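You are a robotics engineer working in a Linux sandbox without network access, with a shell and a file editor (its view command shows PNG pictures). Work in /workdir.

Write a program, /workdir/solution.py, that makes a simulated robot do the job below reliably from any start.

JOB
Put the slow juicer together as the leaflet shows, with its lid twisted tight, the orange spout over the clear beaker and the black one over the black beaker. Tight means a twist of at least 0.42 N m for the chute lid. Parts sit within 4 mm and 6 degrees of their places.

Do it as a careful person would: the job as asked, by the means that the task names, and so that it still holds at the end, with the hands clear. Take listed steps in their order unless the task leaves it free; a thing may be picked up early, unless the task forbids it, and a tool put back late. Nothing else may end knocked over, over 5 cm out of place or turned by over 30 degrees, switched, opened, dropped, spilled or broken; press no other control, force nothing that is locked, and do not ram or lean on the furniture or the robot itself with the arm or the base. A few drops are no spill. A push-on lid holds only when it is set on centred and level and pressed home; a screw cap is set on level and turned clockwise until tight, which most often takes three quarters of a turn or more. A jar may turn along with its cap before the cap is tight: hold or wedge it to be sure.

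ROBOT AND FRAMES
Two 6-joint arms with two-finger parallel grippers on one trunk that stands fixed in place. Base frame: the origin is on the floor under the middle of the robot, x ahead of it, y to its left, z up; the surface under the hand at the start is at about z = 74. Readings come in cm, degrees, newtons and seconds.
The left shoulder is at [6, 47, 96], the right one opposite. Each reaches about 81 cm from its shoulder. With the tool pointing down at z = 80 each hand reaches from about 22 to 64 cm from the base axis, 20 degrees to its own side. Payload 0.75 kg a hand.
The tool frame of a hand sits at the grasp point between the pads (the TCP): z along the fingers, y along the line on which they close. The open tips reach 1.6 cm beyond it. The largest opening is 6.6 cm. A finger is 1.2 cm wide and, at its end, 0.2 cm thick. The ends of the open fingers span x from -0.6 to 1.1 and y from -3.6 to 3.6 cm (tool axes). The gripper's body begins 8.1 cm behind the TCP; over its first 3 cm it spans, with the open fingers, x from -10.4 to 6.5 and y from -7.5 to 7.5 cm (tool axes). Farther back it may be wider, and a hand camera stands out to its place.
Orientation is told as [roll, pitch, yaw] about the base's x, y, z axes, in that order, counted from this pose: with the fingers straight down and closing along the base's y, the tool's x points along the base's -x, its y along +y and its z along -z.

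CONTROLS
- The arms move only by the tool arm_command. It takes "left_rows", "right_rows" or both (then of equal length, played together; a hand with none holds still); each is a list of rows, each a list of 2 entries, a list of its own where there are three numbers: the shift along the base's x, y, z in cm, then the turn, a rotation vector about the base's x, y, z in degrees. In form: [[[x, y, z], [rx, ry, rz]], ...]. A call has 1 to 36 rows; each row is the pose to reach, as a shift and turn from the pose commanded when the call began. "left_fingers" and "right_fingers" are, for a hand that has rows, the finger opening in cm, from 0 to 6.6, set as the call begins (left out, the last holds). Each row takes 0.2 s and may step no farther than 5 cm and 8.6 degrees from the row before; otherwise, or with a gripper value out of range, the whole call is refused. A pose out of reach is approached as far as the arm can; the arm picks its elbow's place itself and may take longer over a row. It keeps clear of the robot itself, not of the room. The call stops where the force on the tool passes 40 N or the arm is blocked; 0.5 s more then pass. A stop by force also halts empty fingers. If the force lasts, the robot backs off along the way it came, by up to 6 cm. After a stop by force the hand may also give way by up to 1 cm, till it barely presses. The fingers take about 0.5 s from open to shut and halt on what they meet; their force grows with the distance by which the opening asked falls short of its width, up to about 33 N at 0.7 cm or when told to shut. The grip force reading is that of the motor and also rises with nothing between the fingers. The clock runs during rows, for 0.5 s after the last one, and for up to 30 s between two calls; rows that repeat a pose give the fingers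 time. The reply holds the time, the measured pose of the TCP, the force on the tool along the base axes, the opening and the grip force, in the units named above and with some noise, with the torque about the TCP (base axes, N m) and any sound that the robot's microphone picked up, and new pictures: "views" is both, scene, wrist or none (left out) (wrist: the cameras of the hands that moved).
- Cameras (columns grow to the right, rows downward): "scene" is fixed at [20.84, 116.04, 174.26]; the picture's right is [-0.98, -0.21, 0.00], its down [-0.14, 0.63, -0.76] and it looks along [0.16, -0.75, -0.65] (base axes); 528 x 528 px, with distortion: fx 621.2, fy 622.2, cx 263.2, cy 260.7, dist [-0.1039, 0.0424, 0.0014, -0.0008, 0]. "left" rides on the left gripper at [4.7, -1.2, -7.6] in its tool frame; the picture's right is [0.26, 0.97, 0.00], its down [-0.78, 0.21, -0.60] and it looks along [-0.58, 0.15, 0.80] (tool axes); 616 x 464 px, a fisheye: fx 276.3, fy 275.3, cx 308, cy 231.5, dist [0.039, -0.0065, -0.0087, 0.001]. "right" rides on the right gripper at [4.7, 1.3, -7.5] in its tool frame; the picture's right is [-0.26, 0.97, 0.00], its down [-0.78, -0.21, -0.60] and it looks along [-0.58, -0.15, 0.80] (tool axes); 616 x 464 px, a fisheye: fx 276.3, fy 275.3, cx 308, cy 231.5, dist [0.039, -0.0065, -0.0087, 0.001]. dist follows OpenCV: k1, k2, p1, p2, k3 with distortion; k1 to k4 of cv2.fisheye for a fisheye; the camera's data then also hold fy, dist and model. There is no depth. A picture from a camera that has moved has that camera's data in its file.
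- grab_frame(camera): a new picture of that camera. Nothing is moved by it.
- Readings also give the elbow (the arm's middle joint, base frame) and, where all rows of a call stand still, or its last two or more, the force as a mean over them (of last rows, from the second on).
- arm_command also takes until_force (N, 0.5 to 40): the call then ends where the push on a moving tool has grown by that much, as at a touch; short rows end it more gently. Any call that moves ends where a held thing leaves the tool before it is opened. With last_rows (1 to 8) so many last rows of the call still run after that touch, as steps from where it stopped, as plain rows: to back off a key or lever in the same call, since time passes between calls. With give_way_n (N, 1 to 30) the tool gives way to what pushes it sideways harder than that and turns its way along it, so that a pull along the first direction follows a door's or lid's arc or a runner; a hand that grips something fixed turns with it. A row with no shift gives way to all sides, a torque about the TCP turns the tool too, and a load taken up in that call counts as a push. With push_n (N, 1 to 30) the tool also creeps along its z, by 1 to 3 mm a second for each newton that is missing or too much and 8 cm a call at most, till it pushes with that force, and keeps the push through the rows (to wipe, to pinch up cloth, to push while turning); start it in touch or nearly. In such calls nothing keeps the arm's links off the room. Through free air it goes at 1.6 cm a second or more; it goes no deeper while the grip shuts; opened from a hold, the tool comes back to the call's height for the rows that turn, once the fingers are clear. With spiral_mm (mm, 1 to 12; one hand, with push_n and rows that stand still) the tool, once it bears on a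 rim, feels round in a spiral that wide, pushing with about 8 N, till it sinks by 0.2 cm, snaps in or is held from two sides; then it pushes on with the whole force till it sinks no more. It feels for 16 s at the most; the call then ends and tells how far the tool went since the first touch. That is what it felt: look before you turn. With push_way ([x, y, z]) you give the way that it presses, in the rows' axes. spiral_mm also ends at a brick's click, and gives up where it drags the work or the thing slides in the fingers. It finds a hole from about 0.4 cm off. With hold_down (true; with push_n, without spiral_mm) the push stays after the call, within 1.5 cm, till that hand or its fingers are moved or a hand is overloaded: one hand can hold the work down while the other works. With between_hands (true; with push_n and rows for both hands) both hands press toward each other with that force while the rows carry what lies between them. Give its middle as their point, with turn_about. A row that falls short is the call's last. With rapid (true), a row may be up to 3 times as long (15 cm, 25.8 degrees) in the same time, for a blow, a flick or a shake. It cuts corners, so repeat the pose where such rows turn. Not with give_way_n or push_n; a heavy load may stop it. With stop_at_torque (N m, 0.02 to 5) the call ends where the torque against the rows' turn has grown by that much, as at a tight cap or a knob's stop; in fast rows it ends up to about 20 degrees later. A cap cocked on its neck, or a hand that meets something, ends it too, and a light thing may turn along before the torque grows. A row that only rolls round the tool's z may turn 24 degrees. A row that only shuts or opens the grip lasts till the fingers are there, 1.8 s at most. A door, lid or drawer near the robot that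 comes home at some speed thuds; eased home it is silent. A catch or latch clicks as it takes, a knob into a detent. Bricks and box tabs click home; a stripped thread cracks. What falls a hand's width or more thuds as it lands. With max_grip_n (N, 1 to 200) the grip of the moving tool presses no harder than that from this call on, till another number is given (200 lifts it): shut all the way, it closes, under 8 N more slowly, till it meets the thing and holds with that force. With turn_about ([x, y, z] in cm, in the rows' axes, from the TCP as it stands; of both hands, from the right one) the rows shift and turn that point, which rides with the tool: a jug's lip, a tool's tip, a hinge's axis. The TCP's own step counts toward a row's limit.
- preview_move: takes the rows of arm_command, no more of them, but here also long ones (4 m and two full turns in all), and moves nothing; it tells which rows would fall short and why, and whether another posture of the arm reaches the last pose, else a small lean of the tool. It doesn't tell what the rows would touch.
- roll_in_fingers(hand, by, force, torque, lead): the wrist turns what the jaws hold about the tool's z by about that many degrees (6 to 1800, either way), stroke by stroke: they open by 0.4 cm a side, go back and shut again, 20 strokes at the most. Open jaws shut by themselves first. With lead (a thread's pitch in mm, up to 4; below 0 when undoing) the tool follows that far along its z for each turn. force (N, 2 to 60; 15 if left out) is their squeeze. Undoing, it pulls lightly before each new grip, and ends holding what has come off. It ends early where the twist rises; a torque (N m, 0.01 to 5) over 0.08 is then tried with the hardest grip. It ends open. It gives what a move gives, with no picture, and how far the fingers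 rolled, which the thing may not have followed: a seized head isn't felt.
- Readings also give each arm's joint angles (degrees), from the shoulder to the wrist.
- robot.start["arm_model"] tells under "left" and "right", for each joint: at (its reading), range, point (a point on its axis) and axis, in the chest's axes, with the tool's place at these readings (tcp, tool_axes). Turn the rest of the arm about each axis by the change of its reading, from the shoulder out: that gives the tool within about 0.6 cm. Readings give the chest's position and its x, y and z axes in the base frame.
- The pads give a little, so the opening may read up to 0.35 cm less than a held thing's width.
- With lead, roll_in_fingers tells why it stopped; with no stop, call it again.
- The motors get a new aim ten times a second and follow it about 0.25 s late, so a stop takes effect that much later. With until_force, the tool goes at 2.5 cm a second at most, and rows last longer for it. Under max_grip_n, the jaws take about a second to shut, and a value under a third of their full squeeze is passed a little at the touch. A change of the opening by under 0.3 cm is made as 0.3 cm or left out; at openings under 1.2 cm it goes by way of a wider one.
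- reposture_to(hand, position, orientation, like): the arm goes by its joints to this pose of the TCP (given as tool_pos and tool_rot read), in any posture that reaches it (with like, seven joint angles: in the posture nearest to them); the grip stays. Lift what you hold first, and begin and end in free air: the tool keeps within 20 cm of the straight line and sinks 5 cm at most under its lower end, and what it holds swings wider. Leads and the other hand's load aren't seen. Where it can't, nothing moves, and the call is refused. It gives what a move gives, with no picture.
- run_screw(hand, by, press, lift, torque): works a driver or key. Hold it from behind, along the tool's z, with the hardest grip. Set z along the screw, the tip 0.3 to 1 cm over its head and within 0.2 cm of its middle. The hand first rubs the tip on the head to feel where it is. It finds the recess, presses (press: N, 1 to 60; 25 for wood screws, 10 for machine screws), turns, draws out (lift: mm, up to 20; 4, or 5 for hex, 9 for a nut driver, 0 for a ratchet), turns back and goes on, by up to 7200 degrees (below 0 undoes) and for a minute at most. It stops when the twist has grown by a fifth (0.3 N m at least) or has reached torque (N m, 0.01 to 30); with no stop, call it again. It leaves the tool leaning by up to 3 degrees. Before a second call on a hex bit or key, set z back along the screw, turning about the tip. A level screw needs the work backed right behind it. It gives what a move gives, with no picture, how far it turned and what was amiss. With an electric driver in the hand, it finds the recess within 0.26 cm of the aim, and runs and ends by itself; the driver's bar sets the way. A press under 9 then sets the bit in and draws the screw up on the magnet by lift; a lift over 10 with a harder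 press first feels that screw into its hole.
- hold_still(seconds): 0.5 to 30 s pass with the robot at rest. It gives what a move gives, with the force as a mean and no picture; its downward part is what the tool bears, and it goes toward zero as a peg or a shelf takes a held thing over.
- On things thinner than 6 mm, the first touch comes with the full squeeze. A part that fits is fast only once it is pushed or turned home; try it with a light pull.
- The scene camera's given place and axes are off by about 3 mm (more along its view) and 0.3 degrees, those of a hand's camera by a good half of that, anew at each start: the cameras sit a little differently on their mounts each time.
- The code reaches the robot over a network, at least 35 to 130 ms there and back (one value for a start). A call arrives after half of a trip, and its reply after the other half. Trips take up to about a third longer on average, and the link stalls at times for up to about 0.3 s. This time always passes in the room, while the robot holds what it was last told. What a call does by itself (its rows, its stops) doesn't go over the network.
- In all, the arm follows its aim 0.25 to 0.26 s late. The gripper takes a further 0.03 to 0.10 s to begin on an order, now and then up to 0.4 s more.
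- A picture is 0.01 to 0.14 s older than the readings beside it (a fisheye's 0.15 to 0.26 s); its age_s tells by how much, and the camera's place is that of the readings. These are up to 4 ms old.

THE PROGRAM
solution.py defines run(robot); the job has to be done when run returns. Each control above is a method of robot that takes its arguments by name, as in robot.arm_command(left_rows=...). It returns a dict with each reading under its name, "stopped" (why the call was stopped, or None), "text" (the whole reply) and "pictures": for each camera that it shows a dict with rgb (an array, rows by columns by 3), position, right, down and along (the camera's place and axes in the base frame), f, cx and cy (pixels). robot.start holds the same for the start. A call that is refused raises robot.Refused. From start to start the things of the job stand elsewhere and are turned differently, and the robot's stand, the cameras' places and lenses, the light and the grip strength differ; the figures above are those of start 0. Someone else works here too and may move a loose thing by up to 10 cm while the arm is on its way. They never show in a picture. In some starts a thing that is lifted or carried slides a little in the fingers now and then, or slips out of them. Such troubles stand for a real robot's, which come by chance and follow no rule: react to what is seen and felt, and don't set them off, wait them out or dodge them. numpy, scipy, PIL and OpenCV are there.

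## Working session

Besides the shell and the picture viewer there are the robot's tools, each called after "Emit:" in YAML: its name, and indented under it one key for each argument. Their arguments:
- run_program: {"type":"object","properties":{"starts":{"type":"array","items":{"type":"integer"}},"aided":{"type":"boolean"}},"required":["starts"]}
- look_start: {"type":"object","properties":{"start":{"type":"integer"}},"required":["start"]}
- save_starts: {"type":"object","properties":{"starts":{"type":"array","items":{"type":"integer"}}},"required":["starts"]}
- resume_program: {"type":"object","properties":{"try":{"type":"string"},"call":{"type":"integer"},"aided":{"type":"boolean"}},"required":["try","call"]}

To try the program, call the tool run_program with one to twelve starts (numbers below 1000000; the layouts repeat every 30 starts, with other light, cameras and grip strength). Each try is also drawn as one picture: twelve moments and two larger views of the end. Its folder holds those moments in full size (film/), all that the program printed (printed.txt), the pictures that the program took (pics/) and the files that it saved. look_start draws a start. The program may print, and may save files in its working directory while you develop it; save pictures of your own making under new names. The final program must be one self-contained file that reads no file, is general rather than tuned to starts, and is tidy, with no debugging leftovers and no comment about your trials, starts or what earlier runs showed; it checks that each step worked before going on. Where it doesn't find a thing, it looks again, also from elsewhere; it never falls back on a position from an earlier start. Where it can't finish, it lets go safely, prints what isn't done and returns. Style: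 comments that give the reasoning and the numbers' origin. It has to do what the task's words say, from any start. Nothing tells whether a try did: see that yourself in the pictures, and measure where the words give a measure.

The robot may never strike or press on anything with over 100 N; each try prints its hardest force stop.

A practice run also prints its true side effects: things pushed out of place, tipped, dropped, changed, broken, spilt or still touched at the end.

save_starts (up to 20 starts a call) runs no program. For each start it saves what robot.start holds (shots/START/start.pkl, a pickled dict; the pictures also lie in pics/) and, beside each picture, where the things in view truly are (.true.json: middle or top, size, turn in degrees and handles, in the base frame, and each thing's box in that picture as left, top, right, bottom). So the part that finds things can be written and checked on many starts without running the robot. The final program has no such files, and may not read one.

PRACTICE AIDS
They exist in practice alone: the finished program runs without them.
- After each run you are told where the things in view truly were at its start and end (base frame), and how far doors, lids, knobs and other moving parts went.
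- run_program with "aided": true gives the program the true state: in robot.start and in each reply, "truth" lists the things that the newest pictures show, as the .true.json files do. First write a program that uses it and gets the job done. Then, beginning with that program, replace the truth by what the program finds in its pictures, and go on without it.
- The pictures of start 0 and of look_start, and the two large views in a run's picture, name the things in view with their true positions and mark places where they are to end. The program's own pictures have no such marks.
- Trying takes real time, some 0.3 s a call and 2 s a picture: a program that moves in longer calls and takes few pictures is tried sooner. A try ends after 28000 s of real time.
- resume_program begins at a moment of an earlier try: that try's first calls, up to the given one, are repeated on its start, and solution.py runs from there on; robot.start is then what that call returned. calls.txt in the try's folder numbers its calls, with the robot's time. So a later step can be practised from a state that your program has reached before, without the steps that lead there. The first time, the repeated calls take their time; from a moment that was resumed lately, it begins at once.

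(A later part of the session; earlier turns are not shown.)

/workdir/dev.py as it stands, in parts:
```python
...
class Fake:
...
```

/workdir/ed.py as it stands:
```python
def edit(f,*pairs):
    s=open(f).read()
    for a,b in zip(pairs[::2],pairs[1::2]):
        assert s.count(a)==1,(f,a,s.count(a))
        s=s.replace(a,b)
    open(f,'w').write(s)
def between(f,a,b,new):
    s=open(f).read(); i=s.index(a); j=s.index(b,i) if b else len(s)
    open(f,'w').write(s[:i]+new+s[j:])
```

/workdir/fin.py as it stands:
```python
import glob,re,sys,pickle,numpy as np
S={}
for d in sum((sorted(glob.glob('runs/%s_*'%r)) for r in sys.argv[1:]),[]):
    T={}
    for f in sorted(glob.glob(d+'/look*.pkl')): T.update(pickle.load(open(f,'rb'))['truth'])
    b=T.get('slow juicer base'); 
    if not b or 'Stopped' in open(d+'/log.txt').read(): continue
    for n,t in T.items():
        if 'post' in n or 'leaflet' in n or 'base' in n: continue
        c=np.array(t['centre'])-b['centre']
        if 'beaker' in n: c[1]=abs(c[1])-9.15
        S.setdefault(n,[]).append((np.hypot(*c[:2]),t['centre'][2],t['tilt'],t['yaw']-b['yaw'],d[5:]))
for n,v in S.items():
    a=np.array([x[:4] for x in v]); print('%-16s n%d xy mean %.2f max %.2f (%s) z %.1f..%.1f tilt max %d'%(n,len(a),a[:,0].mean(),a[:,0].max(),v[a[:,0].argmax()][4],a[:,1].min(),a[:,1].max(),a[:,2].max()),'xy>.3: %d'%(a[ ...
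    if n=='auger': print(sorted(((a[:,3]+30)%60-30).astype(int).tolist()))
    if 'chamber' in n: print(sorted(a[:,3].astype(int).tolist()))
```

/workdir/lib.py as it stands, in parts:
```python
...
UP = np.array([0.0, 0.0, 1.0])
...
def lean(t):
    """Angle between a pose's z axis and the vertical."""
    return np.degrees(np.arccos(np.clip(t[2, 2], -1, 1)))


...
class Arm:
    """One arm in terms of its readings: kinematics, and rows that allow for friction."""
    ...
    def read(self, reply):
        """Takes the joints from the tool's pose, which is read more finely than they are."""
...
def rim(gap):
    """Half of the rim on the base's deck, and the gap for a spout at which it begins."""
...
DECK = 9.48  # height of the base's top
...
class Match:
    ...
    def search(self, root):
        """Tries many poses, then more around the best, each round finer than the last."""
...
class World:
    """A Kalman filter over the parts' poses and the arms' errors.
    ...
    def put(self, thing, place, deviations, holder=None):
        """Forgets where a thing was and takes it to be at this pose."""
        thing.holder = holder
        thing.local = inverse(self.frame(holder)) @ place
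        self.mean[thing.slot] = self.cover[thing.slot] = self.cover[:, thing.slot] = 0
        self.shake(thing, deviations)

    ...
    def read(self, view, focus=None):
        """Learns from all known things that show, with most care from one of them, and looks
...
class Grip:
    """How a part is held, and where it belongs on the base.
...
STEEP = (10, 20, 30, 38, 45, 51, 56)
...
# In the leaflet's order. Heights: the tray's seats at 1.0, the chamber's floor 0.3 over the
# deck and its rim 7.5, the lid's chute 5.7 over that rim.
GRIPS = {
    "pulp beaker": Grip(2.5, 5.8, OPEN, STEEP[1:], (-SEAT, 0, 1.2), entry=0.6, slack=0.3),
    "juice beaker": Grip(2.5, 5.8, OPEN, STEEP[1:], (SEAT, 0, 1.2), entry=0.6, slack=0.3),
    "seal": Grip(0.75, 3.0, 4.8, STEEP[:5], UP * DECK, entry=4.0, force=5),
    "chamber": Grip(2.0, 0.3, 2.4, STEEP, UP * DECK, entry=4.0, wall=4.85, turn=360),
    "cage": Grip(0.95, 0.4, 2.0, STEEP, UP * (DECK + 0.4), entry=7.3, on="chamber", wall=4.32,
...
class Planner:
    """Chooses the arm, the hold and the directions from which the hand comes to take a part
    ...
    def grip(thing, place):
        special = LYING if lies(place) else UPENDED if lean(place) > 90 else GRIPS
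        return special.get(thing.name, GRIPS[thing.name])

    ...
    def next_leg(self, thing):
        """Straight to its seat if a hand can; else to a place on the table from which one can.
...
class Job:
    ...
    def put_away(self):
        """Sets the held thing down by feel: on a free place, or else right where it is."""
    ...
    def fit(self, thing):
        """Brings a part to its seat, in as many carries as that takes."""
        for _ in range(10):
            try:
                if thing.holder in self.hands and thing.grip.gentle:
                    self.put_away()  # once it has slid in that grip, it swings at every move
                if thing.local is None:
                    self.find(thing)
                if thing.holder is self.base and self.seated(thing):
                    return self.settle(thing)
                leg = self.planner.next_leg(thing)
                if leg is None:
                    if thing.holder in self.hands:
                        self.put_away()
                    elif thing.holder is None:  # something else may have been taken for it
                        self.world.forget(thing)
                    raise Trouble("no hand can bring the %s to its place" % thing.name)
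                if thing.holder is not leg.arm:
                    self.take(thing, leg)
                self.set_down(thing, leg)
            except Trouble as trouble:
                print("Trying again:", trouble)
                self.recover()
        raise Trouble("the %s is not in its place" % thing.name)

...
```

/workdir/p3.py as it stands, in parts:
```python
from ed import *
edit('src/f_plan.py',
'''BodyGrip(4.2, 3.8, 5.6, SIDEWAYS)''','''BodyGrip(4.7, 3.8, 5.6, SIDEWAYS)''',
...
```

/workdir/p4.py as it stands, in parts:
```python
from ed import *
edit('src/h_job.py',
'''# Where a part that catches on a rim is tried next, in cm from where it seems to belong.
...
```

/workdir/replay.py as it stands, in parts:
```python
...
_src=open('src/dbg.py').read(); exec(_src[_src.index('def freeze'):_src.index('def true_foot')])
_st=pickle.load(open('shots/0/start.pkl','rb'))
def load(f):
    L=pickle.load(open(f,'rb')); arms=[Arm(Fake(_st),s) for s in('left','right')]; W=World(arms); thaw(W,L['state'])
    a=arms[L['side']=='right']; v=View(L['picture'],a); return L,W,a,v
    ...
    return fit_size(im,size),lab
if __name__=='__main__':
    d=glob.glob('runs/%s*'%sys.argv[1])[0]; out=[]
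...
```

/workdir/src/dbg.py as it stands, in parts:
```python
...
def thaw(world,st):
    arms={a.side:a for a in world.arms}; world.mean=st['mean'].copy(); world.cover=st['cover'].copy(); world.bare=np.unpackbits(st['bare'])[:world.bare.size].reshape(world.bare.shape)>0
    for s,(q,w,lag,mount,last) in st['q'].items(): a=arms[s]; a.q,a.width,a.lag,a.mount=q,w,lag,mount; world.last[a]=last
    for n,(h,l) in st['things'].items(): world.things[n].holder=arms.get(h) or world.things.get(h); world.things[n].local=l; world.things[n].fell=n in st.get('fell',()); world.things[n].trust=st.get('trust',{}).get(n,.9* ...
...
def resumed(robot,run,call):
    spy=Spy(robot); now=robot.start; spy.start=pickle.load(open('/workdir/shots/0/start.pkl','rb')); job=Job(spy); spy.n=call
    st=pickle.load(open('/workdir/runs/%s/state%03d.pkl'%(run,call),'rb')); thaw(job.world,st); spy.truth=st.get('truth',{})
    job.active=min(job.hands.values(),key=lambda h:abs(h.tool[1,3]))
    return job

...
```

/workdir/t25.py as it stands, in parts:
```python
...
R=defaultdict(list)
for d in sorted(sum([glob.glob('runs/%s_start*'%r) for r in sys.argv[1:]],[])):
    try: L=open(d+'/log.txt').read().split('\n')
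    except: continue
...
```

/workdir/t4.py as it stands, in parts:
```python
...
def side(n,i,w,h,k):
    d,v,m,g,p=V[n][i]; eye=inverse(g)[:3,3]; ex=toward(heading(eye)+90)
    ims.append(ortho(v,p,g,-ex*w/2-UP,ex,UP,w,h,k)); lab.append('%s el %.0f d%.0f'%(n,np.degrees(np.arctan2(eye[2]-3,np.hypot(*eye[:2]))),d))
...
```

```bash
cd /workdir; export OMP_NUM_THREADS=1; nproc; cat replay.py | head -30; python t25.py 037 038 039 040 041 042 2>/dev/null | cut -c1-170
cat > t26.py <<'E'
from replay import *
import re
from multiprocessing import Pool
st0=pickle.load(open('shots/0/start.pkl','rb'))
def job(d):
    try: L=open(d+'/log.txt').read()
    except: return ''
    m=re.search(r'== \[(\d+)\] chamber',L)
    if not m: return ''
    st=pickle.load(open('%s/state%03d.pkl'%(d,int(m.group(1))),'rb')); out=d[5:]
    for n in (7,5,4):
        arms=[Arm(Fake(st0),s) for s in('left','right')]
        GRIPS['chamber'].tilts=STEEP[:n]
        W=World(arms); thaw(W,st); P=Planner(W); th=W.things['chamber']
        out+=' ||'
        for k in range(3):
            leg=P.next_leg(th)
            if leg is None: out+=' NONE'; break
            out+=' %s c%.1f t%.0f %s'%(leg.arm.side[0],leg.cost,180-lean(leg.hold),'seat' if leg.spot is None else 'via')
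            if leg.spot is None: break
            W.put(th,leg.spot,[.1]*6)
    return out
if __name__=='__main__':
    ds=sorted(sum([glob.glob('runs/%s_start*'%r) for r in sys.argv[1:]],[]))
    with Pool(4) as p:
        for o in p.imap(job,ds): print(o,flush=True)
E
time python t26.py 039 041 042
```

```text
1
from dev import *
import lib
_src=open('src/dbg.py').read(); exec(_src[_src.index('def freeze'):_src.index('def true_foot')])
_st=pickle.load(open('shots/0/start.pkl','rb'))
def load(f):
    L=pickle.load(open(f,'rb')); arms=[Arm(Fake(_st),s) for s in('left','right')]; W=World(arms); thaw(W,L['state'])
    a=arms[L['side']=='right']; v=View(L['picture'],a); return L,W,a,v
def show(f,names=None,crop=True,size=390,S=2):
    L,W,a,v=load(f); ms=[]; lab=f[-7:-4]
    orig=W.match; seen={}
    def match(view,th,*k,**kw): seen[th]=orig(view,th,*k,**kw); return seen[th]
    W.match=match; fits=W.read(v,W.things.get(L.get('asked',L['focus'])))
    for th,m in seen.items():
        if (names and th.name in names) or (not names and (th.name==L['focus'] or (not crop and m.count>10))):
            m=fits.get(th,m); ms.append(m); lab+=' %s%.0f/%.0f%s'%(th.name[:4],100*m.share,100*m.sharp,'' if th in fits else '!')
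    im=draw(v,ms,S=S,crop=crop,pad=25)
    if not crop: im=im.crop((40*S,130*S,576*S,464*S))
    return fit_size(im,size),lab
if __name__=='__main__':
    d=glob.glob('runs/%s*'%sys.argv[1])[0]; out=[]
    for a in sys.argv[2:]:
        n=int(a.rstrip('f')); out.append(show('%s/look%03d.pkl'%(d,n),crop=not a.endswith('f'),size=520 if any(x.endswith('f') for x in sys.argv[2:]) else 380))
    mont([o[0] for o in out],'v/a.png',3 if out[0][0].width>400 else 4,1,labels=[o[1] for o in out])
auger         20 n 12 xy mean 0.11 max 0.21  dlean max 1.4 retry 0 bad []
auger         30 n 17 xy mean 0.12 max 0.21  dlean max 1.3 retry 0 bad []
auger         38 n  5 xy mean 0.14 max 0.22  dlean max 0.8 retry 0 bad []
auger         51 n  1 xy mean 0.16 max 0.16  dlean max 0.5 retry 0 bad []
cage          20 n 10 xy mean 0.12 max 0.17  dlean max 1.0 retry 0 bad []
cage          30 n 11 xy mean 0.13 max 0.20  dlean max 1.0 retry 1 bad []
cage          38 n  7 xy mean 0.12 max 0.22  dlean max 0.9 retry 0 bad []
cage          45 n  4 xy mean 0.14 max 0.22  dlean max 2.0 retry 0 bad []
cage          51 n  4 xy mean 0.12 max 0.20  dlean max 0.9 retry 0 bad []
chamber       20 n 23 xy mean 0.08 max 0.29  dlean max 0.6 retry 1 bad ['042:151']
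chamber       30 n  9 xy mean 0.05 max 0.13  dlean max 0.6 retry 0 bad []
chamber       38 n  2 xy mean 0.03 max 0.06  dlean max 0.2 retry 0 bad []
chamber       45 n  1 xy mean 0.21 max 0.21  dlean max 0.4 retry 0 bad []
chamber       51 n  2 xy mean 0.48 max 0.52  dlean max 3.4 retry 2 bad ['042:154']
funnel        45 n 36 xy mean 0.10 max 0.25  dlean max 0.8 retry 3 bad ['042:155']
juice beaker  20 n 24 xy mean 0.08 max 0.15  dlean max 0.8 retry 1 bad []
juice beaker  30 n  8 xy mean 0.10 max 0.19  dlean max 0.5 retry 3 bad []
juice beaker  38 n  3 xy mean 0.09 max 0.11  dlean max 0.6 retry 1 bad []
juice beaker  56 n  1 xy mean 0.13 max 0.13  dlean max 1.5 retry 0 bad []
lid           20 n  8 xy mean 0.09 max 0.22  dlean max 0.8 retry 0 bad []
lid           30 n 22 xy mean 0.13 max 0.34  dlean max 2.1 retry 1 bad []
lid           38 n  4 xy mean 0.14 max 0.21  dlean max 1.8 retry 0 bad []
lid           45 n  1 xy mean 0.18 max 0.18  dlean max 1.1 retry 0 bad []
pulp beaker   20 n 34 xy mean 0.09 max 0.24  dlean max 1.7 retry 4 bad []
pulp beaker   30 n  2 xy mean 0.14 max 0.18  dlean max 0.4 retry 1 bad []
pusher        20 n  3 xy mean 0.14 max 0.18  dlean max 0.7 retry 0 bad []
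pusher        30 n  8 xy mean 0.09 max 0.19  dlean max 1.6 retry 0 bad []
pusher        38 n 14 xy mean 0.14 max 0.26  dlean max 1.8 retry 1 bad []
pusher        45 n  5 xy mean 0.12 max 0.16  dlean max 2.0 retry 0 bad []
pusher        51 n  3 xy mean 0.21 max 0.31  dlean max 1.0 retry 0 bad []
pusher        56 n  2 xy mean 0.15 max 0.17  dlean max 0.8 retry 0 bad []
seal          10 n  2 xy mean 0.12 max 0.15  dlean max 0.3 retry 1 bad []
seal          20 n 22 xy mean 0.07 max 0.12  dlean max 0.9 retry 2 bad ['041:149']
seal          30 n 11 xy mean 0.09 max 0.14  dlean max 0.6 retry 2 bad []
seal          38 n  3 xy mean 0.08 max 0.10  dlean max 0.7 retry 1 bad []
strainer      20 n  6 xy mean 0.05 max 0.10  dlean max 0.6 retry 0 bad []
strainer      30 n  9 xy mean 0.09 max 0.13  dlean max 1.1 retry 0 bad []
strainer      38 n  7 xy mean 0.21 max 0.31  dlean max 1.3 retry 0 bad []
strainer      45 n  9 xy mean 0.12 max 0.21  dlean max 1.4 retry 0 bad []
strainer      51 n  2 xy mean 0.17 max 0.18  dlean max 0.6 retry 0 bad []
strainer      56 n  3 xy mean 0.12 max 0.17  dlean max 0.7 retry 0 bad []
039_start126 || l c1.1 t30 seat || l c1.1 t30 seat || l c1.1 t30 seat
039_start127 || l c0.8 t30 seat || l c0.8 t30 seat || l c0.8 t30 seat
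039_start128 || l c0.8 t20 seat || l c0.8 t20 seat || l c0.8 t20 seat
039_start129 || l c1.1 t20 seat || l c1.1 t20 seat || l c1.1 t20 seat
039_start130 || l c1.4 t20 seat || l c1.4 t20 seat || l c1.4 t20 seat
039_start131 || l c1.0 t20 seat || l c1.0 t20 seat || l c1.0 t20 seat
039_start132 || l c5.8 t51 seat || l c6.3 t45 seat || l c8.8 t38 seat
039_start133 || l c1.0 t20 seat || l c1.0 t20 seat || l c1.0 t20 seat
039_start134 || l c1.1 t30 seat || l c1.1 t30 seat || l c1.1 t30 seat
039_start135 || l c1.1 t20 seat || l c1.1 t20 seat || l c1.1 t20 seat
039_start136 || l c1.0 t20 seat || l c1.0 t20 seat || l c1.0 t20 seat
039_start137 || l c0.9 t20 seat || l c0.9 t20 seat || l c0.9 t20 seat
041_start138 || l c3.2 t45 seat || l c3.2 t45 seat || l c3.6 t30 seat
041_start139 || l c1.2 t20 seat || l c1.2 t20 seat || l c1.2 t20 seat
041_start140 || l c1.3 t20 seat || l c1.3 t20 seat || l c1.3 t20 seat
041_start141 || l c1.7 t38 seat || l c1.7 t38 seat || l c1.7 t38 seat
041_start142 || l c1.5 t20 seat || l c1.5 t20 seat || l c1.5 t20 seat
041_start143 || l c1.2 t20 seat || l c1.2 t20 seat || l c1.2 t20 seat
041_start144 || l c1.1 t20 seat || l c1.1 t20 seat || l c1.1 t20 seat
041_start145 || l c1.3 t20 seat || l c1.3 t20 seat || l c1.3 t20 seat
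041_start146 || l c1.1 t20 seat || l c1.1 t20 seat || l c1.1 t20 seat
041_start147 || l c1.1 t20 via l c1.4 t38 seat || l c1.1 t20 via l c1.4 t38 seat || l c1.1 t20 via l c1.4 t38 seat
041_start148 || l c0.9 t30 seat || l c0.9 t30 seat || l c0.9 t30 seat
041_start149 || l c0.9 t20 seat || l c0.9 t20 seat || l c0.9 t20 seat
042_start150 || l c0.9 t30 seat || l c0.9 t30 seat || l c0.9 t30 seat
042_start151 || l c1.4 t20 seat || l c1.4 t20 seat || l c1.4 t20 seat
042_start152 || l c1.1 t20 seat || l c1.1 t20 seat || l c1.1 t20 seat
042_start153 || l c1.1 t20 seat || l c1.1 t20 seat || l c1.1 t20 seat
042_start154 || l c8.9 t51 seat || l c9.3 t38 seat || l c9.3 t38 seat
042_start155 || l c1.0 t30 seat || l c1.0 t30 seat || l c1.0 t30 seat
042_start156 || l c1.1 t30 seat || l c1.1 t30 seat || l c1.1 t30 seat
042_start157 || l c0.9 t30 seat || l c0.9 t30 seat || l c0.9 t30 seat
042_start158 || l c0.8 t20 seat || l c0.8 t20 seat || l c0.8 t20 seat
042_start159 || l c1.1 t20 seat || l c1.1 t20 seat || l c1.1 t20 seat
042_start160 || l c1.4 t20 seat || l c1.4 t20 seat || l c1.4 t20 seat
042_start161 || l c1.0 t20 seat || l c1.0 t20 seat || l c1.0 t20 seat
real	0m16.259s
user	0m31.156s
sys	0m0.092s
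```

```bash
cd /workdir; export OMP_NUM_THREADS=1; cp -r src old/src_042; python - <<'E'
from ed import *
edit('src/f_plan.py','Grip(2.0, 0.3, 2.4, STEEP, UP * DECK','Grip(2.0, 0.3, 2.4, STEEP[:4], UP * DECK',
'''# deck and its rim 7.5, the lid's chute 5.7 over that rim.
''','''# deck and its rim 7.5, the lid's chute 5.7 over that rim. Held at more than 40 degrees, the
# chamber would show its rim edge-on to the camera, which tells little of how it leans.
''')
edit('src/h_job.py','''        """Brings a part to its seat, in as many carries as that takes."""
        for _ in range(10):
            try:
                if thing.holder in self.hands and thing.grip.gentle:
                    self.put_away()  # once it has slid in that grip, it swings at every move
''','''        """Brings a part to its seat, in as many carries as that takes. It is set down and taken
        afresh after two mishaps in one hold; after one, if the grip is gentle, as it then
        swings at every move."""
        mishaps = 0
        for _ in range(10):
            try:
                mishaps = mishaps + 1 if thing.holder in self.hands else 0
                if mishaps and (mishaps > 1 or thing.grip.gentle):
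                    self.put_away()
                    mishaps = 0
''')
E
./build.sh src/dbg.py; awk 'length>100' lib.py; python -c "import lib"; cat src/b_arm.py
```

```text
# ---------------------------------------------------------------- the arms

# Links as robot.start["arm_model"] gives them with all joints at zero.
UPPER_ARM = np.array([5.95, 0.0, 30.0])
FOREARM = 30.0
HAND = 20.0
JOINTS = [0, 1, 3, 4, 5, 6]  # the third of the seven readings is a fixed joint
STIFFNESS = np.array([1.4, 3.5, 3.5, 1.2, 1.4, 0.5])  # N m a degree, from the force readings
MATTERS = np.array([0.07, 0.07, 0.25, 0.7, 0.7, 1.2])  # errors of a pose that weigh alike
OPEN = 6.6


class Arm:
    """One arm in terms of its readings: kinematics, and rows that allow for friction."""

    def __init__(self, robot, side):
        self.robot, self.side = robot, side
        self.sign = -1 if side == "left" else 1  # the arms' roll joints are mirrored
        model = robot.start["arm_model"][side]
        self.shoulder = np.add(model["point"][1], robot.start["chest position"])
        self.limits = np.array(model["range"])[JOINTS]
        # By how much the command leads the joints: to cross their play, and to press.
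        self.lag, self.strain = np.zeros(6), np.zeros(6)
        self.read(robot.start)
        picture = robot.start["pictures"][side]
        self.mount = inverse(self.forward(self.q)) @ camera_pose(picture)

    def read(self, reply):
        """Takes the joints from the tool's pose, which is read more finely than they are."""
        axes = Rotation.from_euler("xyz", reply[self.side + "_tool_rot"], degrees=True)
        tool = pose(reply[self.side + "_tool_pos"], axes.as_matrix() @ TOOL_DOWN)
        coarse = np.array(reply[self.side + "_joint angles"])[JOINTS]
        fine = self.backward(tool)
        self.q = fine if fine is not None and np.abs(fine - coarse).max() < 2 else coarse
        self.width = reply[self.side + "_width"]
        self.squeeze = reply[self.side + "_finger_force"]
        self.force = np.array(reply[self.side + "_wrist_force"])
        self.torque = np.array(reply[self.side + "_torque"])

    def links(self, q):
        """Elbow, wrist and the tool's axes."""
        swing = about_z(self.sign * q[0])
        elbow = self.shoulder + swing @ about_y(q[1]) @ UPPER_ARM
        fore = swing @ about_y(q[1] + q[2])
        axes = fore @ about_z(self.sign * q[3]) @ about_y(q[4]) @ about_z(self.sign * q[5])
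        return elbow, elbow + FOREARM * fore[:, 2], axes

    def forward(self, q):
        _, wrist, axes = self.links(q)
        return pose(wrist + HAND * axes[:, 2], axes)

    def backward(self, tool):
        """Joints for a pose, elbow up and wrist bent down as at the start; None if too far."""
        wrist = tool[:3, 3] - HAND * tool[:3, 2] - self.shoulder
        upper, reach = np.linalg.norm(UPPER_ARM), np.linalg.norm(wrist)
        if not 5 < reach < upper + FOREARM:
            return None
        crank = np.degrees(np.arctan2(UPPER_ARM[0], UPPER_ARM[2]))
        bend = np.degrees(np.arccos((reach**2 - upper**2 - FOREARM**2) / (2 * upper * FOREARM)))
        rise = np.degrees(np.arccos((reach**2 + upper**2 - FOREARM**2) / (2 * upper * reach)))
        pitch = np.degrees(np.arctan2(np.hypot(wrist[0], wrist[1]), wrist[2])) - rise - crank
        m = (about_z(heading(wrist)) @ about_y(pitch + bend + crank)).T @ tool[:3, :3]
        return np.array([self.sign * heading(wrist), pitch, bend + crank,
                         self.sign * heading(m[:2, 2]), lean(m),
                         self.sign * heading([-m[2, 0], m[2, 1]])])

    def room(self, q):
        """Degrees left to the nearest limit. The arm is stretched at an elbow of 11, and
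        the wrist's two rolls fall into one line at a bend of 0: both count as limits."""
        if q is None:
            return -90.0
        return min((q - self.limits[:, 0]).min() - 3, (self.limits[:, 1] - q).min() - 3,
                   q[2] - 30, 160 - q[2], q[4] - 10, 125 - abs(q[3]))

    @staticmethod
    def levers(q):
        """Level lever arms (m) with which the arm's weight loads its three pitch joints."""
        a = np.radians(q)
        upper = 0.0595 * np.cos(a[1]) + 0.3 * np.sin(a[1])
        fore = 0.3 * np.sin(a[1] + a[2])
        hand = 0.2 * (np.sin(a[1] + a[2]) * np.cos(a[4])
                      + np.cos(a[1] + a[2]) * np.sin(a[4]) * np.cos(a[3]))
        return np.array([0, upper + 0.6 * fore + 0.25 * hand, fore + 0.4 * hand, 0, hand, 0])

    def sticking(self, q):
        """A joint stands still until its command leads it by this much: half the play that
        shows in the readings when it reverses, which grows with its load."""
        return abs(self.levers(q)) * [0, 1.5, 1.0, 0, 0, 0] + [0.25, 0.25, 0.14, 0.18, 0.11, 0.25]

    def command(self, q, lag):
        """The command that holds the joints at q: they sag by some degrees per m of lever."""
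        return q + lag - self.levers(q) * [0, 3.7, 2.1, 0, 1.2, 0]

    def paced(self, postures):
        """Rows through postures: well within a row's limits, and gentle at both ends."""
        fine = np.vstack([np.linspace(a, b, 12, endpoint=False)
                          for a, b in zip(postures, postures[1:])] + [postures[-1]])
        tools = [self.forward(q) for q in fine]
        steps = np.array([step_of(inverse(a) @ b) for a, b in zip(tools, tools[1:])])
        rows = np.r_[0, np.cumsum(np.max([np.linalg.norm(steps[:, :3], axis=1) / 3.3,
                                          np.linalg.norm(steps[:, 3:], axis=1) / 6.5,
                                          np.abs(np.diff(fine, axis=0)).max(1) / 8], axis=0))]
        pace = np.r_[0.4, np.ones(int(rows[-1])), 0.6, 0.25]
        marks = np.cumsum(pace) / pace.sum() * rows[-1]
        return list(np.array([np.interp(marks, rows, joint) for joint in fine.T]).T)

    def short_step(self, goal, point):
        """Joints that bring a point of the tool to where it is at the goal's joints. A joint
        that has to cross its play lands badly, so others stand in for it where they can."""
        def at(q):
            tool = self.forward(q)
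            return np.r_[apply(tool, point), turn_of(tool[:3, :3] @ end[:3, :3].T)] / MATTERS

        end = self.forward(goal)
        want = at(goal) - at(self.q)
        rates = np.transpose([at(goal + small) - at(goal) for small in 0.1 * np.eye(6)]) / 0.1
        best, play = (np.inf, goal), self.sticking(goal)
        for used in itertools.product((0, 1), repeat=6):
            moves = rates * used
            step = np.linalg.solve(moves.T @ moves + 0.05 * np.eye(6), moves.T @ want)
            doubt = (0.25 * abs(np.sign(step) * play - self.lag)
                     + 0.15 * np.minimum(abs(step), 0.6))
            error = ((moves @ step - want) ** 2).sum() + ((moves * doubt) ** 2).sum()
            best = min(best, (error, self.q + step), key=lambda pair: pair[0])
        return best[1]

    def give(self, q, press):
        """The lead of the commands with which the tool presses straight down with a force."""
        sink = [self.forward(q)[2, 3] - self.forward(q + small)[2, 3] for small in 0.1 * np.eye(6)]
        return press * np.degrees(sink) / 10 / STIFFNESS

    def commands(self, path, lead, press):
        """Commanded poses along a path of joints, the present one first, and the leads at its
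        end. Each joint's command leads it across its play; the strain changes by at most 1.5
        degrees a row. A row that this makes too long is divided."""
        poses = [self.forward(self.command(self.q, self.lag + self.strain))]
        lag, strain, before = self.lag, self.strain, self.q
        for count, q in enumerate(itertools.chain(path, itertools.repeat(path[-1]))):
            change = self.give(q, press) - strain
            if count >= len(path) and abs(change).max() < 0.01:
                return poses, lag, strain
            strain = strain + change / max(abs(change).max() / 1.5, 1)
            aim = np.sign(q - before) * self.sticking(q)
            lag = lag + (aim - lag) * lead * np.minimum(np.abs(q - before) / 0.03, 1)
            step = step_of(inverse(poses[-1]) @ self.forward(self.command(q, lag + strain)))
            rows = int(max(np.linalg.norm(step[:3]) / 4.8, np.linalg.norm(step[3:]) / 8.3)) + 1
            poses += [poses[-1] @ nudge(step * (k + 1) / rows) for k in range(rows)]
            before = q

    def follow(self, path, fingers=None, lead=1.0, press=0, touching=False, **options):
        """Plays a path of joints, a row each. Gives the reason if it was stopped."""
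        was, restarted = self.q, False
        poses, lag, strain = self.commands(path, lead, press)
        if fingers is not None:
            options[self.side + "_fingers"] = float(fingers)
        for first in range(0, len(poses) - 1, 36):
            begin, *ends = poses[first:first + 37]
            options[self.side + "_rows"] = [
                [(end - begin)[:3, 3].tolist(), turn_of(end @ inverse(begin)).tolist()]
                for end in ends]
            try:
                reply = self.robot.arm_command(**options)
            except self.robot.Refused as refusal:
                return str(refusal)
            self.read(reply)
            if reply["stopped"] or any("out of reach" in key for key in reply):
                # The robot then takes the measured pose for its command.
                self.lag, self.strain, restarted = np.zeros(6), np.zeros(6), True
            if reply["stopped"]:
                return reply["stopped"]
        if restarted:
            return "it fell short" if abs(path[-1] - self.q).max() > 10 else None
        # A joint that moved is near the end of its play, whatever the model says; one that
        # stayed behind has taken up that much more of it.
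        leading, play = lag + path[-1] - self.q, self.sticking(self.q)
        moved = (((self.q - was) * np.sign(lag) > 0.15)
                 | (abs(path[-1] - self.q) < 0.5 * np.ptp(path, axis=0)))
        self.lag = np.clip(np.where(moved, 0.7 * np.sign(lag) * play + 0.3 * leading, leading),
                           -play - 0.3, play + 0.3)
        # Up to 4 mm beyond that is the model's error, which the next step takes up. More is a
        # touch: the next step must not add to it, or the push would grow and grow.
        beyond = self.forward(self.q + leading - self.lag) - self.forward(self.q)
        touched = press or (touching and np.linalg.norm(beyond[:3, 3]) > 0.4)
        self.strain = strain + (leading - self.lag if touched else 0)
        return None

    def wait(self, seconds):
        self.read(self.robot.hold_still(seconds=seconds))
```

Emit:
run_program:
  starts: [162,184,214,192,177,163,164,165,166,167,168,169]
  aided: true

```text
start 162: the program ran to its end; ended at 623 s after 472 calls; force stops 0; side effects: none; picture: runs/043_start162/film.png
truly, at the start (base frame, cm): juice beaker middle [48.8, -26.2, 77.3], turned -82.0 degrees; pulp beaker middle [59.2, 30.3, 77.3], turned 102.0 degrees; shaft seal middle [39.0, 30.2, 74.5], turned 175.0 degrees; juicing chamber middle [49.5, 16.5, 77.7], turned 162.0 degrees; wiper cage middle [63.8, -16.1, 77.2], turned -61.0 degrees; strainer cone middle [53.7, -41.1, 77.4], turned 58.0 degrees; auger middle [29.2, -38.4, 77.8], turned -137.0 degrees; feed funnel middle [30.8, -11.2, 75.7], turned -174.0 degrees; food pusher middle [28.8, -27.6, 77.9], turned 172.0 degrees; chute lid middle [34.0, 41.3, 77.3], turned 24.0 degrees; slow juicer base middle [48.0, -7.0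, 80.7], turned -90.0 degrees
truly, at the end (base frame, cm): juice beaker middle [48.1, -16.2, 78.5], turned 48.0 degrees; pulp beaker middle [47.9, 2.2, 78.5], turned 84.0 degrees; juicing chamber middle [48.1, -7.0, 87.2], turned -92.0 degrees; feed funnel middle [48.1, -7.0, 97.3], turned -160.0 degrees; food pusher middle [48.2, -7.1, 96.4], turned -77.0 degrees; chute lid middle [48.1, -7.0, 93.5], turned 13.0 degrees
END calls 472 t 623

start 184: the program ran to its end; ended at 585 s after 448 calls; force stops 0; side effects: none; picture: runs/043_start184/film.png
truly, at the start (base frame, cm): juice beaker middle [29.9, -33.2, 77.3], turned 31.0 degrees; pulp beaker middle [34.5, 27.2, 77.3], turned 129.0 degrees; shaft seal middle [55.1, 33.9, 74.5], turned -112.0 degrees; juicing chamber middle [46.2, 23.3, 77.7], turned 89.0 degrees; wiper cage middle [62.6, -30.4, 77.2], turned 90.0 degrees; strainer cone middle [31.5, -17.7, 77.4], turned 37.0 degrees; auger middle [39.0, -37.4, 77.8], turned 161.0 degrees; feed funnel middle [31.9, 6.9, 75.7], turned -91.0 degrees; food pusher middle [42.3, -52.1, 77.9], turned -29.0 degrees; chute lid middle [40.6, 42.9, 77.3], turned 113.0 degrees; slow juicer base middle [48.0, -7.0, 80.7], turned -90.0 degrees
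truly, at the end (base frame, cm): juice beaker middle [48.0, -16.1, 78.5], turned -39.0 degrees; pulp beaker middle [48.0, 2.1, 78.5], turned -130.0 degrees; juicing chamber middle [48.0, -7.1, 87.2], turned -93.0 degrees; feed funnel middle [48.1, -7.1, 97.3], turned -43.0 degrees; food pusher middle [48.1, -7.1, 96.4], turned -88.0 degrees; chute lid middle [48.0, -7.1, 93.5], turned 69.0 degrees
END calls 448 t 585

start 214: the program ran to its end; ended at 588 s after 448 calls; force stops 0; side effects: none; picture: runs/043_start214/film.png
truly, at the start (base frame, cm): juice beaker middle [29.9, -33.1, 77.3], turned 31.0 degrees; pulp beaker middle [34.5, 27.2, 77.3], turned 129.0 degrees; shaft seal middle [55.1, 33.9, 74.5], turned -112.0 degrees; juicing chamber middle [46.2, 23.3, 77.7], turned 89.0 degrees; wiper cage middle [62.6, -30.4, 77.2], turned 90.0 degrees; strainer cone middle [31.5, -17.7, 77.4], turned 37.0 degrees; auger middle [39.0, -37.4, 77.8], turned 162.0 degrees; feed funnel middle [31.9, 6.9, 75.7], turned -91.0 degrees; food pusher middle [42.3, -52.1, 77.9], turned -29.0 degrees; chute lid middle [40.6, 42.9, 77.3], turned 113.0 degrees; slow juicer base middle [48.0, -7.0, 80.7], turned -90.0 degrees
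truly, at the end (base frame, cm): juice beaker middle [48.0, -16.1, 78.5], turned -28.0 degrees; pulp beaker middle [48.0, 2.1, 78.5], turned -130.0 degrees; juicing chamber middle [48.0, -7.2, 87.2], turned -93.0 degrees; feed funnel middle [48.0, -7.1, 97.3], turned -43.0 degrees; food pusher middle [48.1, -7.1, 96.4], turned -89.0 degrees; chute lid middle [48.0, -7.2, 93.5], turned 69.0 degrees
END calls 448 t 588

start 192: the program ran to its end; ended at 616 s after 463 calls; force stops 0; side effects: none; picture: runs/043_start192/film.png
truly, at the start (base frame, cm): juice beaker middle [48.8, -26.2, 77.3], turned -83.0 degrees; pulp beaker middle [59.2, 30.3, 77.3], turned 102.0 degrees; shaft seal middle [39.0, 30.2, 74.5], turned 175.0 degrees; juicing chamber middle [49.5, 16.5, 77.7], turned 162.0 degrees; wiper cage middle [63.8, -16.1, 77.2], turned -61.0 degrees; strainer cone middle [53.7, -41.2, 77.4], turned 58.0 degrees; auger middle [29.2, -38.4, 77.8], turned -137.0 degrees; feed funnel middle [30.8, -11.2, 75.7], turned -174.0 degrees; food pusher middle [28.8, -27.6, 77.9], turned 172.0 degrees; chute lid middle [34.1, 41.2, 77.3], turned 24.0 degrees; slow juicer base middle [48.0, -7.0, 80.7], turned -90.0 degrees
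truly, at the end (base frame, cm): juice beaker middle [48.0, -16.1, 78.5], turned 48.0 degrees; pulp beaker middle [48.0, 2.1, 78.5], turned 81.0 degrees; juicing chamber middle [48.1, -7.0, 87.2], turned -92.0 degrees; feed funnel middle [48.1, -7.0, 97.3], turned 138.0 degrees; chute lid middle [48.1, -7.0, 93.5], turned 12.0 degrees
END calls 463 t 616

start 177: the program ran to its end; ended at 606 s after 477 calls; force stops 0; side effects: none; picture: runs/043_start177/film.png
truly, at the start (base frame, cm): juice beaker middle [37.0, -14.6, 77.3], turned 164.0 degrees; pulp beaker middle [39.3, 20.5, 77.3], turned -122.0 degrees; shaft seal middle [38.5, 29.5, 74.5], turned -42.0 degrees; juicing chamber middle [63.0, 23.2, 77.7], turned 79.0 degrees; wiper cage middle [69.7, -24.4, 77.2], turned 87.0 degrees; strainer cone middle [66.8, -39.2, 77.4], turned -151.0 degrees; auger middle [41.1, -34.2, 77.8], turned -122.0 degrees; feed funnel middle [36.1, 4.1, 75.7], turned 32.0 degrees; food pusher middle [51.1, -28.4, 77.9], turned -27.0 degrees; chute lid middle [58.8, 44.1, 77.3], turned -134.0 degrees; slow juicer base middle [53.0, -2.0, 80.7], turned -90.0 degrees
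truly, at the end (base frame, cm): juice beaker middle [53.0, -11.1, 78.5], turned 114.0 degrees; pulp beaker middle [53.1, 7.1, 78.5], turned 118.0 degrees; juicing chamber middle [53.1, -2.0, 87.2], turned -91.0 degrees; feed funnel middle [53.1, -2.1, 97.3], turned 69.0 degrees; food pusher middle [53.2, -2.0, 96.4], turned -96.0 degrees; chute lid middle [53.1, -2.0, 93.5], turned 8.0 degrees
END calls 477 t 606

start 163: the program ran to its end; ended at 536 s after 441 calls; force stops 0; side effects: none; picture: runs/043_start163/film.png
truly, at the start (base frame, cm): juice beaker middle [47.5, -19.7, 77.3], turned 148.0 degrees; pulp beaker middle [53.0, 48.3, 77.3], turned -1.0 degrees; shaft seal middle [37.8, 33.8, 74.5], turned -78.0 degrees; juicing chamber middle [48.1, 30.5, 77.7], turned -103.0 degrees; wiper cage middle [67.2, -25.4, 77.2], turned -23.0 degrees; strainer cone middle [34.0, -26.5, 77.4], turned 82.0 degrees; auger middle [31.9, -13.7, 77.8], turned -148.0 degrees; feed funnel middle [32.8, 19.5, 75.7], turned -44.0 degrees; food pusher middle [35.7, -5.0, 77.9], turned -111.0 degrees; chute lid middle [32.6, 49.4, 77.3], turned -95.0 degrees; slow juicer base middle [48.0, 3.0, 80.7], turned -90.0 degrees
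truly, at the end (base frame, cm): juice beaker middle [48.0, -6.1, 78.5], turned -103.0 degrees; pulp beaker middle [48.1, 12.1, 78.5], turned -156.0 degrees; juicing chamber middle [48.1, 2.9, 87.2], turned -93.0 degrees; feed funnel middle [48.1, 2.8, 97.3], turned -115.0 degrees; food pusher middle [48.1, 2.8, 96.4], turned -153.0 degrees; chute lid middle [48.1, 2.9, 93.5], turned 2.0 degrees
END calls 441 t 536

start 164: the program ran to its end; ended at 1135 s after 765 calls; force stops 0; side effects: none; picture: runs/043_start164/film.png
truly, at the start (base frame, cm): juice beaker middle [40.5, -41.2, 77.3], turned 170.0 degrees; pulp beaker middle [30.6, 12.9, 77.3], turned -53.0 degrees; shaft seal middle [34.0, 32.8, 74.5], turned -24.0 degrees; juicing chamber middle [49.0, 21.8, 77.7], turned 166.0 degrees; wiper cage middle [38.6, -23.9, 77.2], turned -123.0 degrees; strainer cone middle [59.9, -35.5, 77.4], turned 46.0 degrees; auger middle [63.2, -21.1, 77.8], turned -46.0 degrees; feed funnel middle [32.7, 0.3, 75.7], turned 88.0 degrees; food pusher middle [43.4, -49.3, 77.9], turned 103.0 degrees; chute lid middle [48.1, 42.5, 77.3], turned 130.0 degrees; slow juicer base middle [48.0, -2.0, 80.7], turned -90.0 degrees
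truly, at the end (base frame, cm): juice beaker middle [48.0, -11.1, 78.5], turned -20.0 degrees; pulp beaker middle [48.0, 7.1, 78.5], turned 8.0 degrees; juicing chamber middle [48.1, -2.1, 87.2], turned -92.0 degrees; feed funnel middle [48.1, -2.1, 97.3], turned -168.0 degrees; food pusher middle [48.2, -2.0, 96.4], turned -106.0 degrees; chute lid middle [48.1, -2.1, 93.5], turned 100.0 degrees
END calls 765 t 1135

start 165: the program ran to its end; ended at 560 s after 431 calls; force stops 0; side effects: none; picture: runs/043_start165/film.png
truly, at the start (base frame, cm): juice beaker middle [33.4, -13.5, 77.3], turned -59.0 degrees; pulp beaker middle [62.0, 51.2, 77.3], turned -89.0 degrees; shaft seal middle [23.9, 32.6, 74.5], turned -86.0 degrees; juicing chamber middle [43.8, 36.7, 77.7], turned -141.0 degrees; wiper cage middle [62.8, -8.1, 77.2], turned -143.0 degrees; strainer cone middle [49.7, -30.3, 77.4], turned -169.0 degrees; auger middle [25.0, 6.5, 77.8], turned -155.0 degrees; feed funnel middle [26.6, 21.5, 75.7], turned -79.0 degrees; food pusher middle [37.2, -31.9, 77.9], turned -128.0 degrees; chute lid middle [32.1, 55.0, 77.3], turned -108.0 degrees; slow juicer base middle [43.0, 8.0, 80.7], turned -90.0 degrees; juicer leaflet middle [71.2, 24.0, 87.3], turned -92.0 degrees
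truly, at the end (base frame, cm): juice beaker middle [43.0, -1.1, 78.5], turned -119.0 degrees; pulp beaker middle [43.1, 17.2, 78.5], turned -157.0 degrees; juicing chamber middle [42.9, 8.0, 87.2], turned -92.0 degrees; feed funnel middle [42.9, 8.0, 97.3], turned -48.0 degrees; food pusher middle [42.9, 8.1, 96.4], turned 161.0 degrees; chute lid middle [42.9, 8.0, 93.5], turned -141.0 degrees
END calls 431 t 560

start 166: the program ran to its end; ended at 621 s after 462 calls; force stops 0; side effects: none; picture: runs/043_start166/film.png
truly, at the start (base frame, cm): juice beaker middle [34.5, -10.6, 77.3], turned 77.0 degrees; pulp beaker middle [58.0, 46.0, 77.3], turned 166.0 degrees; shaft seal middle [39.8, 17.0, 74.5], turned -30.0 degrees; juicing chamber middle [58.5, 31.8, 77.7], turned 177.0 degrees; wiper cage middle [38.8, -29.7, 77.2], turned 89.0 degrees; strainer cone middle [53.6, -19.6, 77.4], turned 119.0 degrees; auger middle [38.5, 3.5, 77.8], turned 92.0 degrees; feed funnel middle [41.0, 35.4, 75.7], turned 44.0 degrees; food pusher middle [42.2, -20.4, 77.9], turned -95.0 degrees; chute lid middle [45.1, 52.3, 77.3], turned -149.0 degrees; slow juicer base middle [53.0, 8.0, 80.7], turned -90.0 degrees
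truly, at the end (base frame, cm): juice beaker middle [53.0, -1.2, 78.5], turned -172.0 degrees; pulp beaker middle [53.1, 17.2, 78.5], turned 25.0 degrees; juicing chamber middle [53.0, 8.0, 87.2], turned -89.0 degrees; feed funnel middle [53.0, 8.0, 97.3], turned 84.0 degrees; food pusher middle [53.0, 8.0, 96.4], turned 179.0 degrees; chute lid middle [53.0, 8.0, 93.5], turned -37.0 degrees
END calls 462 t 621

start 167: the program ran to its end; ended at 576 s after 436 calls; force stops 0; side effects: none; picture: runs/043_start167/film.png
truly, at the start (base frame, cm): juice beaker middle [31.5, -36.6, 77.3], turned 175.0 degrees; pulp beaker middle [44.0, 34.0, 77.3], turned 3.0 degrees; shaft seal middle [30.0, 39.3, 74.5], turned 177.0 degrees; juicing chamber middle [40.7, 21.7, 77.7], turned 3.0 degrees; wiper cage middle [62.9, -19.5, 77.2], turned -7.0 degrees; strainer cone middle [49.7, -38.0, 77.4], turned -110.0 degrees; auger middle [44.9, -50.6, 77.8], turned -174.0 degrees; feed funnel middle [25.0, 21.7, 75.7], turned 175.0 degrees; food pusher middle [39.7, -21.9, 77.9], turned 121.0 degrees; chute lid middle [44.3, 46.0, 77.3], turned -9.0 degrees; slow juicer base middle [43.0, -2.0, 80.7], turned -90.0 degrees
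truly, at the end (base frame, cm): juice beaker middle [43.1, -11.1, 78.5], turned 134.0 degrees; pulp beaker middle [43.1, 7.1, 78.5], turned -157.0 degrees; juicing chamber middle [43.1, -2.0, 87.2], turned -91.0 degrees; feed funnel middle [43.1, -2.0, 97.3], turned -111.0 degrees; food pusher middle [43.2, -2.0, 96.4], turned 41.0 degrees; chute lid middle [43.1, -2.0, 93.5], turned 105.0 degrees
END calls 436 t 576

start 168: the program ran to its end; ended at 591 s after 328 calls; force stops 0; side effects: none; picture: runs/043_start168/film.png
truly, at the start (base frame, cm): juice beaker middle [53.2, -20.7, 77.3], turned -169.0 degrees; pulp beaker middle [68.8, 54.0, 77.3], turned -110.0 degrees; shaft seal middle [39.9, 44.6, 74.5], turned -62.0 degrees; juicing chamber middle [63.1, 38.6, 77.7], turned 160.0 degrees; wiper cage middle [44.0, -2.0, 77.2], turned 74.0 degrees; strainer cone middle [70.0, -18.7, 77.4], turned 78.0 degrees; auger middle [59.4, -11.8, 77.8], turned -117.0 degrees; feed funnel middle [44.7, 34.7, 75.7], turned 150.0 degrees; food pusher middle [43.8, 22.8, 77.9], turned 159.0 degrees; chute lid middle [51.6, 57.8, 77.3], turned 160.0 degrees; slow juicer base middle [58.0, 13.0, 80.7], turned -90.0 degrees
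truly, at the end (base frame, cm): juice beaker middle [19.6, 7.7, 7.5], turned -170.0 degrees; pulp beaker middle [58.0, 22.1, 78.5], turned 160.0 degrees; shaft seal middle [39.9, 44.6, 74.5], turned -62.0 degrees; juicing chamber middle [63.1, 38.6, 77.7], turned 160.0 degrees; wiper cage middle [44.0, -2.0, 77.2], turned 74.0 degrees; strainer cone middle [70.0, -18.7, 77.4], turned 78.0 degrees; auger middle [59.4, -11.8, 77.8], turned -117.0 degrees; feed funnel middle [44.7, 34.7, 75.7], turned 150.0 degrees; food pusher middle [43.8, 22.8, 77.9], turned 159.0 degrees; chute lid middle [51.6, 57.8, 77.3], turned 160.0 degrees
END calls 328 t 591

start 169: the program ran to its end; ended at 574 s after 438 calls; force stops 0; side effects: none; picture: runs/043_start169/film.png
truly, at the start (base frame, cm): juice beaker middle [38.2, -16.8, 77.3], turned -140.0 degrees; pulp beaker middle [26.4, 28.5, 77.3], turned -1.0 degrees; shaft seal middle [31.1, 48.6, 74.5], turned 122.0 degrees; juicing chamber middle [40.7, 30.5, 77.7], turned -110.0 degrees; wiper cage middle [58.9, -7.9, 77.2], turned -79.0 degrees; strainer cone middle [47.1, -33.6, 77.4], turned -141.0 degrees; auger middle [28.0, -12.1, 77.8], turned -160.0 degrees; feed funnel middle [27.8, 0.1, 75.7], turned -135.0 degrees; food pusher middle [29.8, -43.0, 77.9], turned -77.0 degrees; chute lid middle [47.5, 52.6, 77.3], turned -149.0 degrees; slow juicer base middle [43.0, 3.0, 80.7], turned -90.0 degrees; juicer leaflet middle [69.2, 24.7, 87.3], turned -83.0 degrees
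truly, at the end (base frame, cm): juice beaker middle [43.0, -6.1, 78.5], turned -11.0 degrees; pulp beaker middle [43.0, 12.2, 78.5], turned 79.0 degrees; juicing chamber middle [42.9, 3.2, 87.2], turned -90.0 degrees; feed funnel middle [42.9, 3.2, 97.3], turned 127.0 degrees; food pusher middle [43.0, 3.3, 96.4], turned 82.0 degrees; chute lid middle [42.9, 3.2, 93.5], turned -31.0 degrees
END calls 438 t 574
```

```bash
cd /workdir; export OMP_NUM_THREADS=1; python fin.py 043; grep -H "Trying\|Stopped\|NOT SEATED\|no leg" runs/043_start*/log.txt | sed 's/runs.043_start//; s/.log.txt//' | cut -c1-170
```

```text
juice beaker     n11 xy mean 0.06 max 0.11 (043_start167) z 78.5..78.5 tilt max 0 xy>.3: 0
pulp beaker      n11 xy mean 0.08 max 0.11 (043_start163) z 78.5..78.5 tilt max 0 xy>.3: 0
shaft seal       n11 xy mean 0.05 max 0.10 (043_start169) z 84.0..84.0 tilt max 0 xy>.3: 0
juicing chamber  n11 xy mean 0.12 max 0.22 (043_start169) z 87.2..87.2 tilt max 0 xy>.3: 0
[-3, -3, -3, -2, -2, -2, -2, -1, -1, 0, 1]
wiper cage       n11 xy mean 0.15 max 0.22 (043_start192) z 87.1..87.1 tilt max 0 xy>.3: 0
strainer cone    n11 xy mean 0.13 max 0.22 (043_start163) z 87.3..87.3 tilt max 0 xy>.3: 0
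auger            n11 xy mean 0.05 max 0.14 (043_start167) z 88.3..88.3 tilt max 0 xy>.3: 0
[-7, -2, -2, -2, -2, -1, 0, 0, 1, 2, 4]
feed funnel      n11 xy mean 0.12 max 0.22 (043_start163) z 97.3..97.3 tilt max 0 xy>.3: 0
food pusher      n11 xy mean 0.17 max 0.30 (043_start169) z 96.4..96.4 tilt max 0 xy>.3: 0
chute lid        n11 xy mean 0.12 max 0.22 (043_start169) z 93.5..93.5 tilt max 0 xy>.3: 0
162:Trying again: the pusher has moved
164:Trying again: the right hand did not get there: stopped in row 8 (right hand): the held thing left the tool; the commanded pose is now the measured one
164:Trying again: the right hand did not get there: stopped in row 5 (right hand): the held thing left the tool; the commanded pose is now the measured one
164:Trying again: the cage is not where it was
164:Trying again: the cage is not where it was
164:Trying again: the cage is not where it was
164:Trying again: the cage is not where it was
164:Trying again: the cage is not where it was
164:Trying again: the cage is not where it was
168:Trying again: the right hand did not get there: stopped in row 13 (right hand): the held thing left the tool; the commanded pose is now the measured one
168:Trying again: the juice beaker is nowhere to be seen
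168:Trying again: the juice beaker is nowhere to be seen
168:Trying again: the juice beaker is nowhere to be seen
168:   NOT SEATED juice beaker off [-0.73 -0.55 -1.46] lean 26.0 yaw 17.1 | true [19.6, 7.7, 7.5] tilt 90 yaw -170.0
168:== no leg for juice beaker [[-0.09  0.43  0.90]
168:Trying again: no hand can bring the juice beaker to its place
168:   NOT SEATED juice beaker off [-0.73 -0.55 -1.46] lean 26.0 yaw 17.1 | true [19.6, 7.7, 7.5] tilt 90 yaw -170.0
168:== no leg for juice beaker [[-0.09  0.43  0.90]
168:Trying again: no hand can bring the juice beaker to its place
168:   NOT SEATED juice beaker off [-0.73 -0.55 -1.46] lean 26.0 yaw 17.1 | true [19.6, 7.7, 7.5] tilt 90 yaw -170.0
168:== no leg for juice beaker [[-0.09  0.43  0.90]
168:Trying again: no hand can bring the juice beaker to its place
168:   NOT SEATED juice beaker off [-0.73 -0.55 -1.46] lean 26.0 yaw 17.1 | true [19.6, 7.7, 7.5] tilt 90 yaw -170.0
168:== no leg for juice beaker [[-0.09  0.43  0.90]
168:Trying again: no hand can bring the juice beaker to its place
168:   NOT SEATED juice beaker off [-0.73 -0.55 -1.46] lean 26.0 yaw 17.1 | true [19.6, 7.7, 7.5] tilt 90 yaw -170.0
168:== no leg for juice beaker [[-0.09  0.43  0.90]
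168:Trying again: no hand can bring the juice beaker to its place
168:   NOT SEATED juice beaker off [-0.73 -0.55 -1.46] lean 26.0 yaw 17.1 | true [19.6, 7.7, 7.5] tilt 90 yaw -170.0
168:== no leg for juice beaker [[-0.09  0.43  0.90]
168:Trying again: no hand can bring the juice beaker to its place
168:Stopped: the juice beaker is not in its place. Not done: juice beaker, seal, chamber, cage, strainer, auger, lid, funnel, pusher.
192:Trying again: the funnel is not where it was
```

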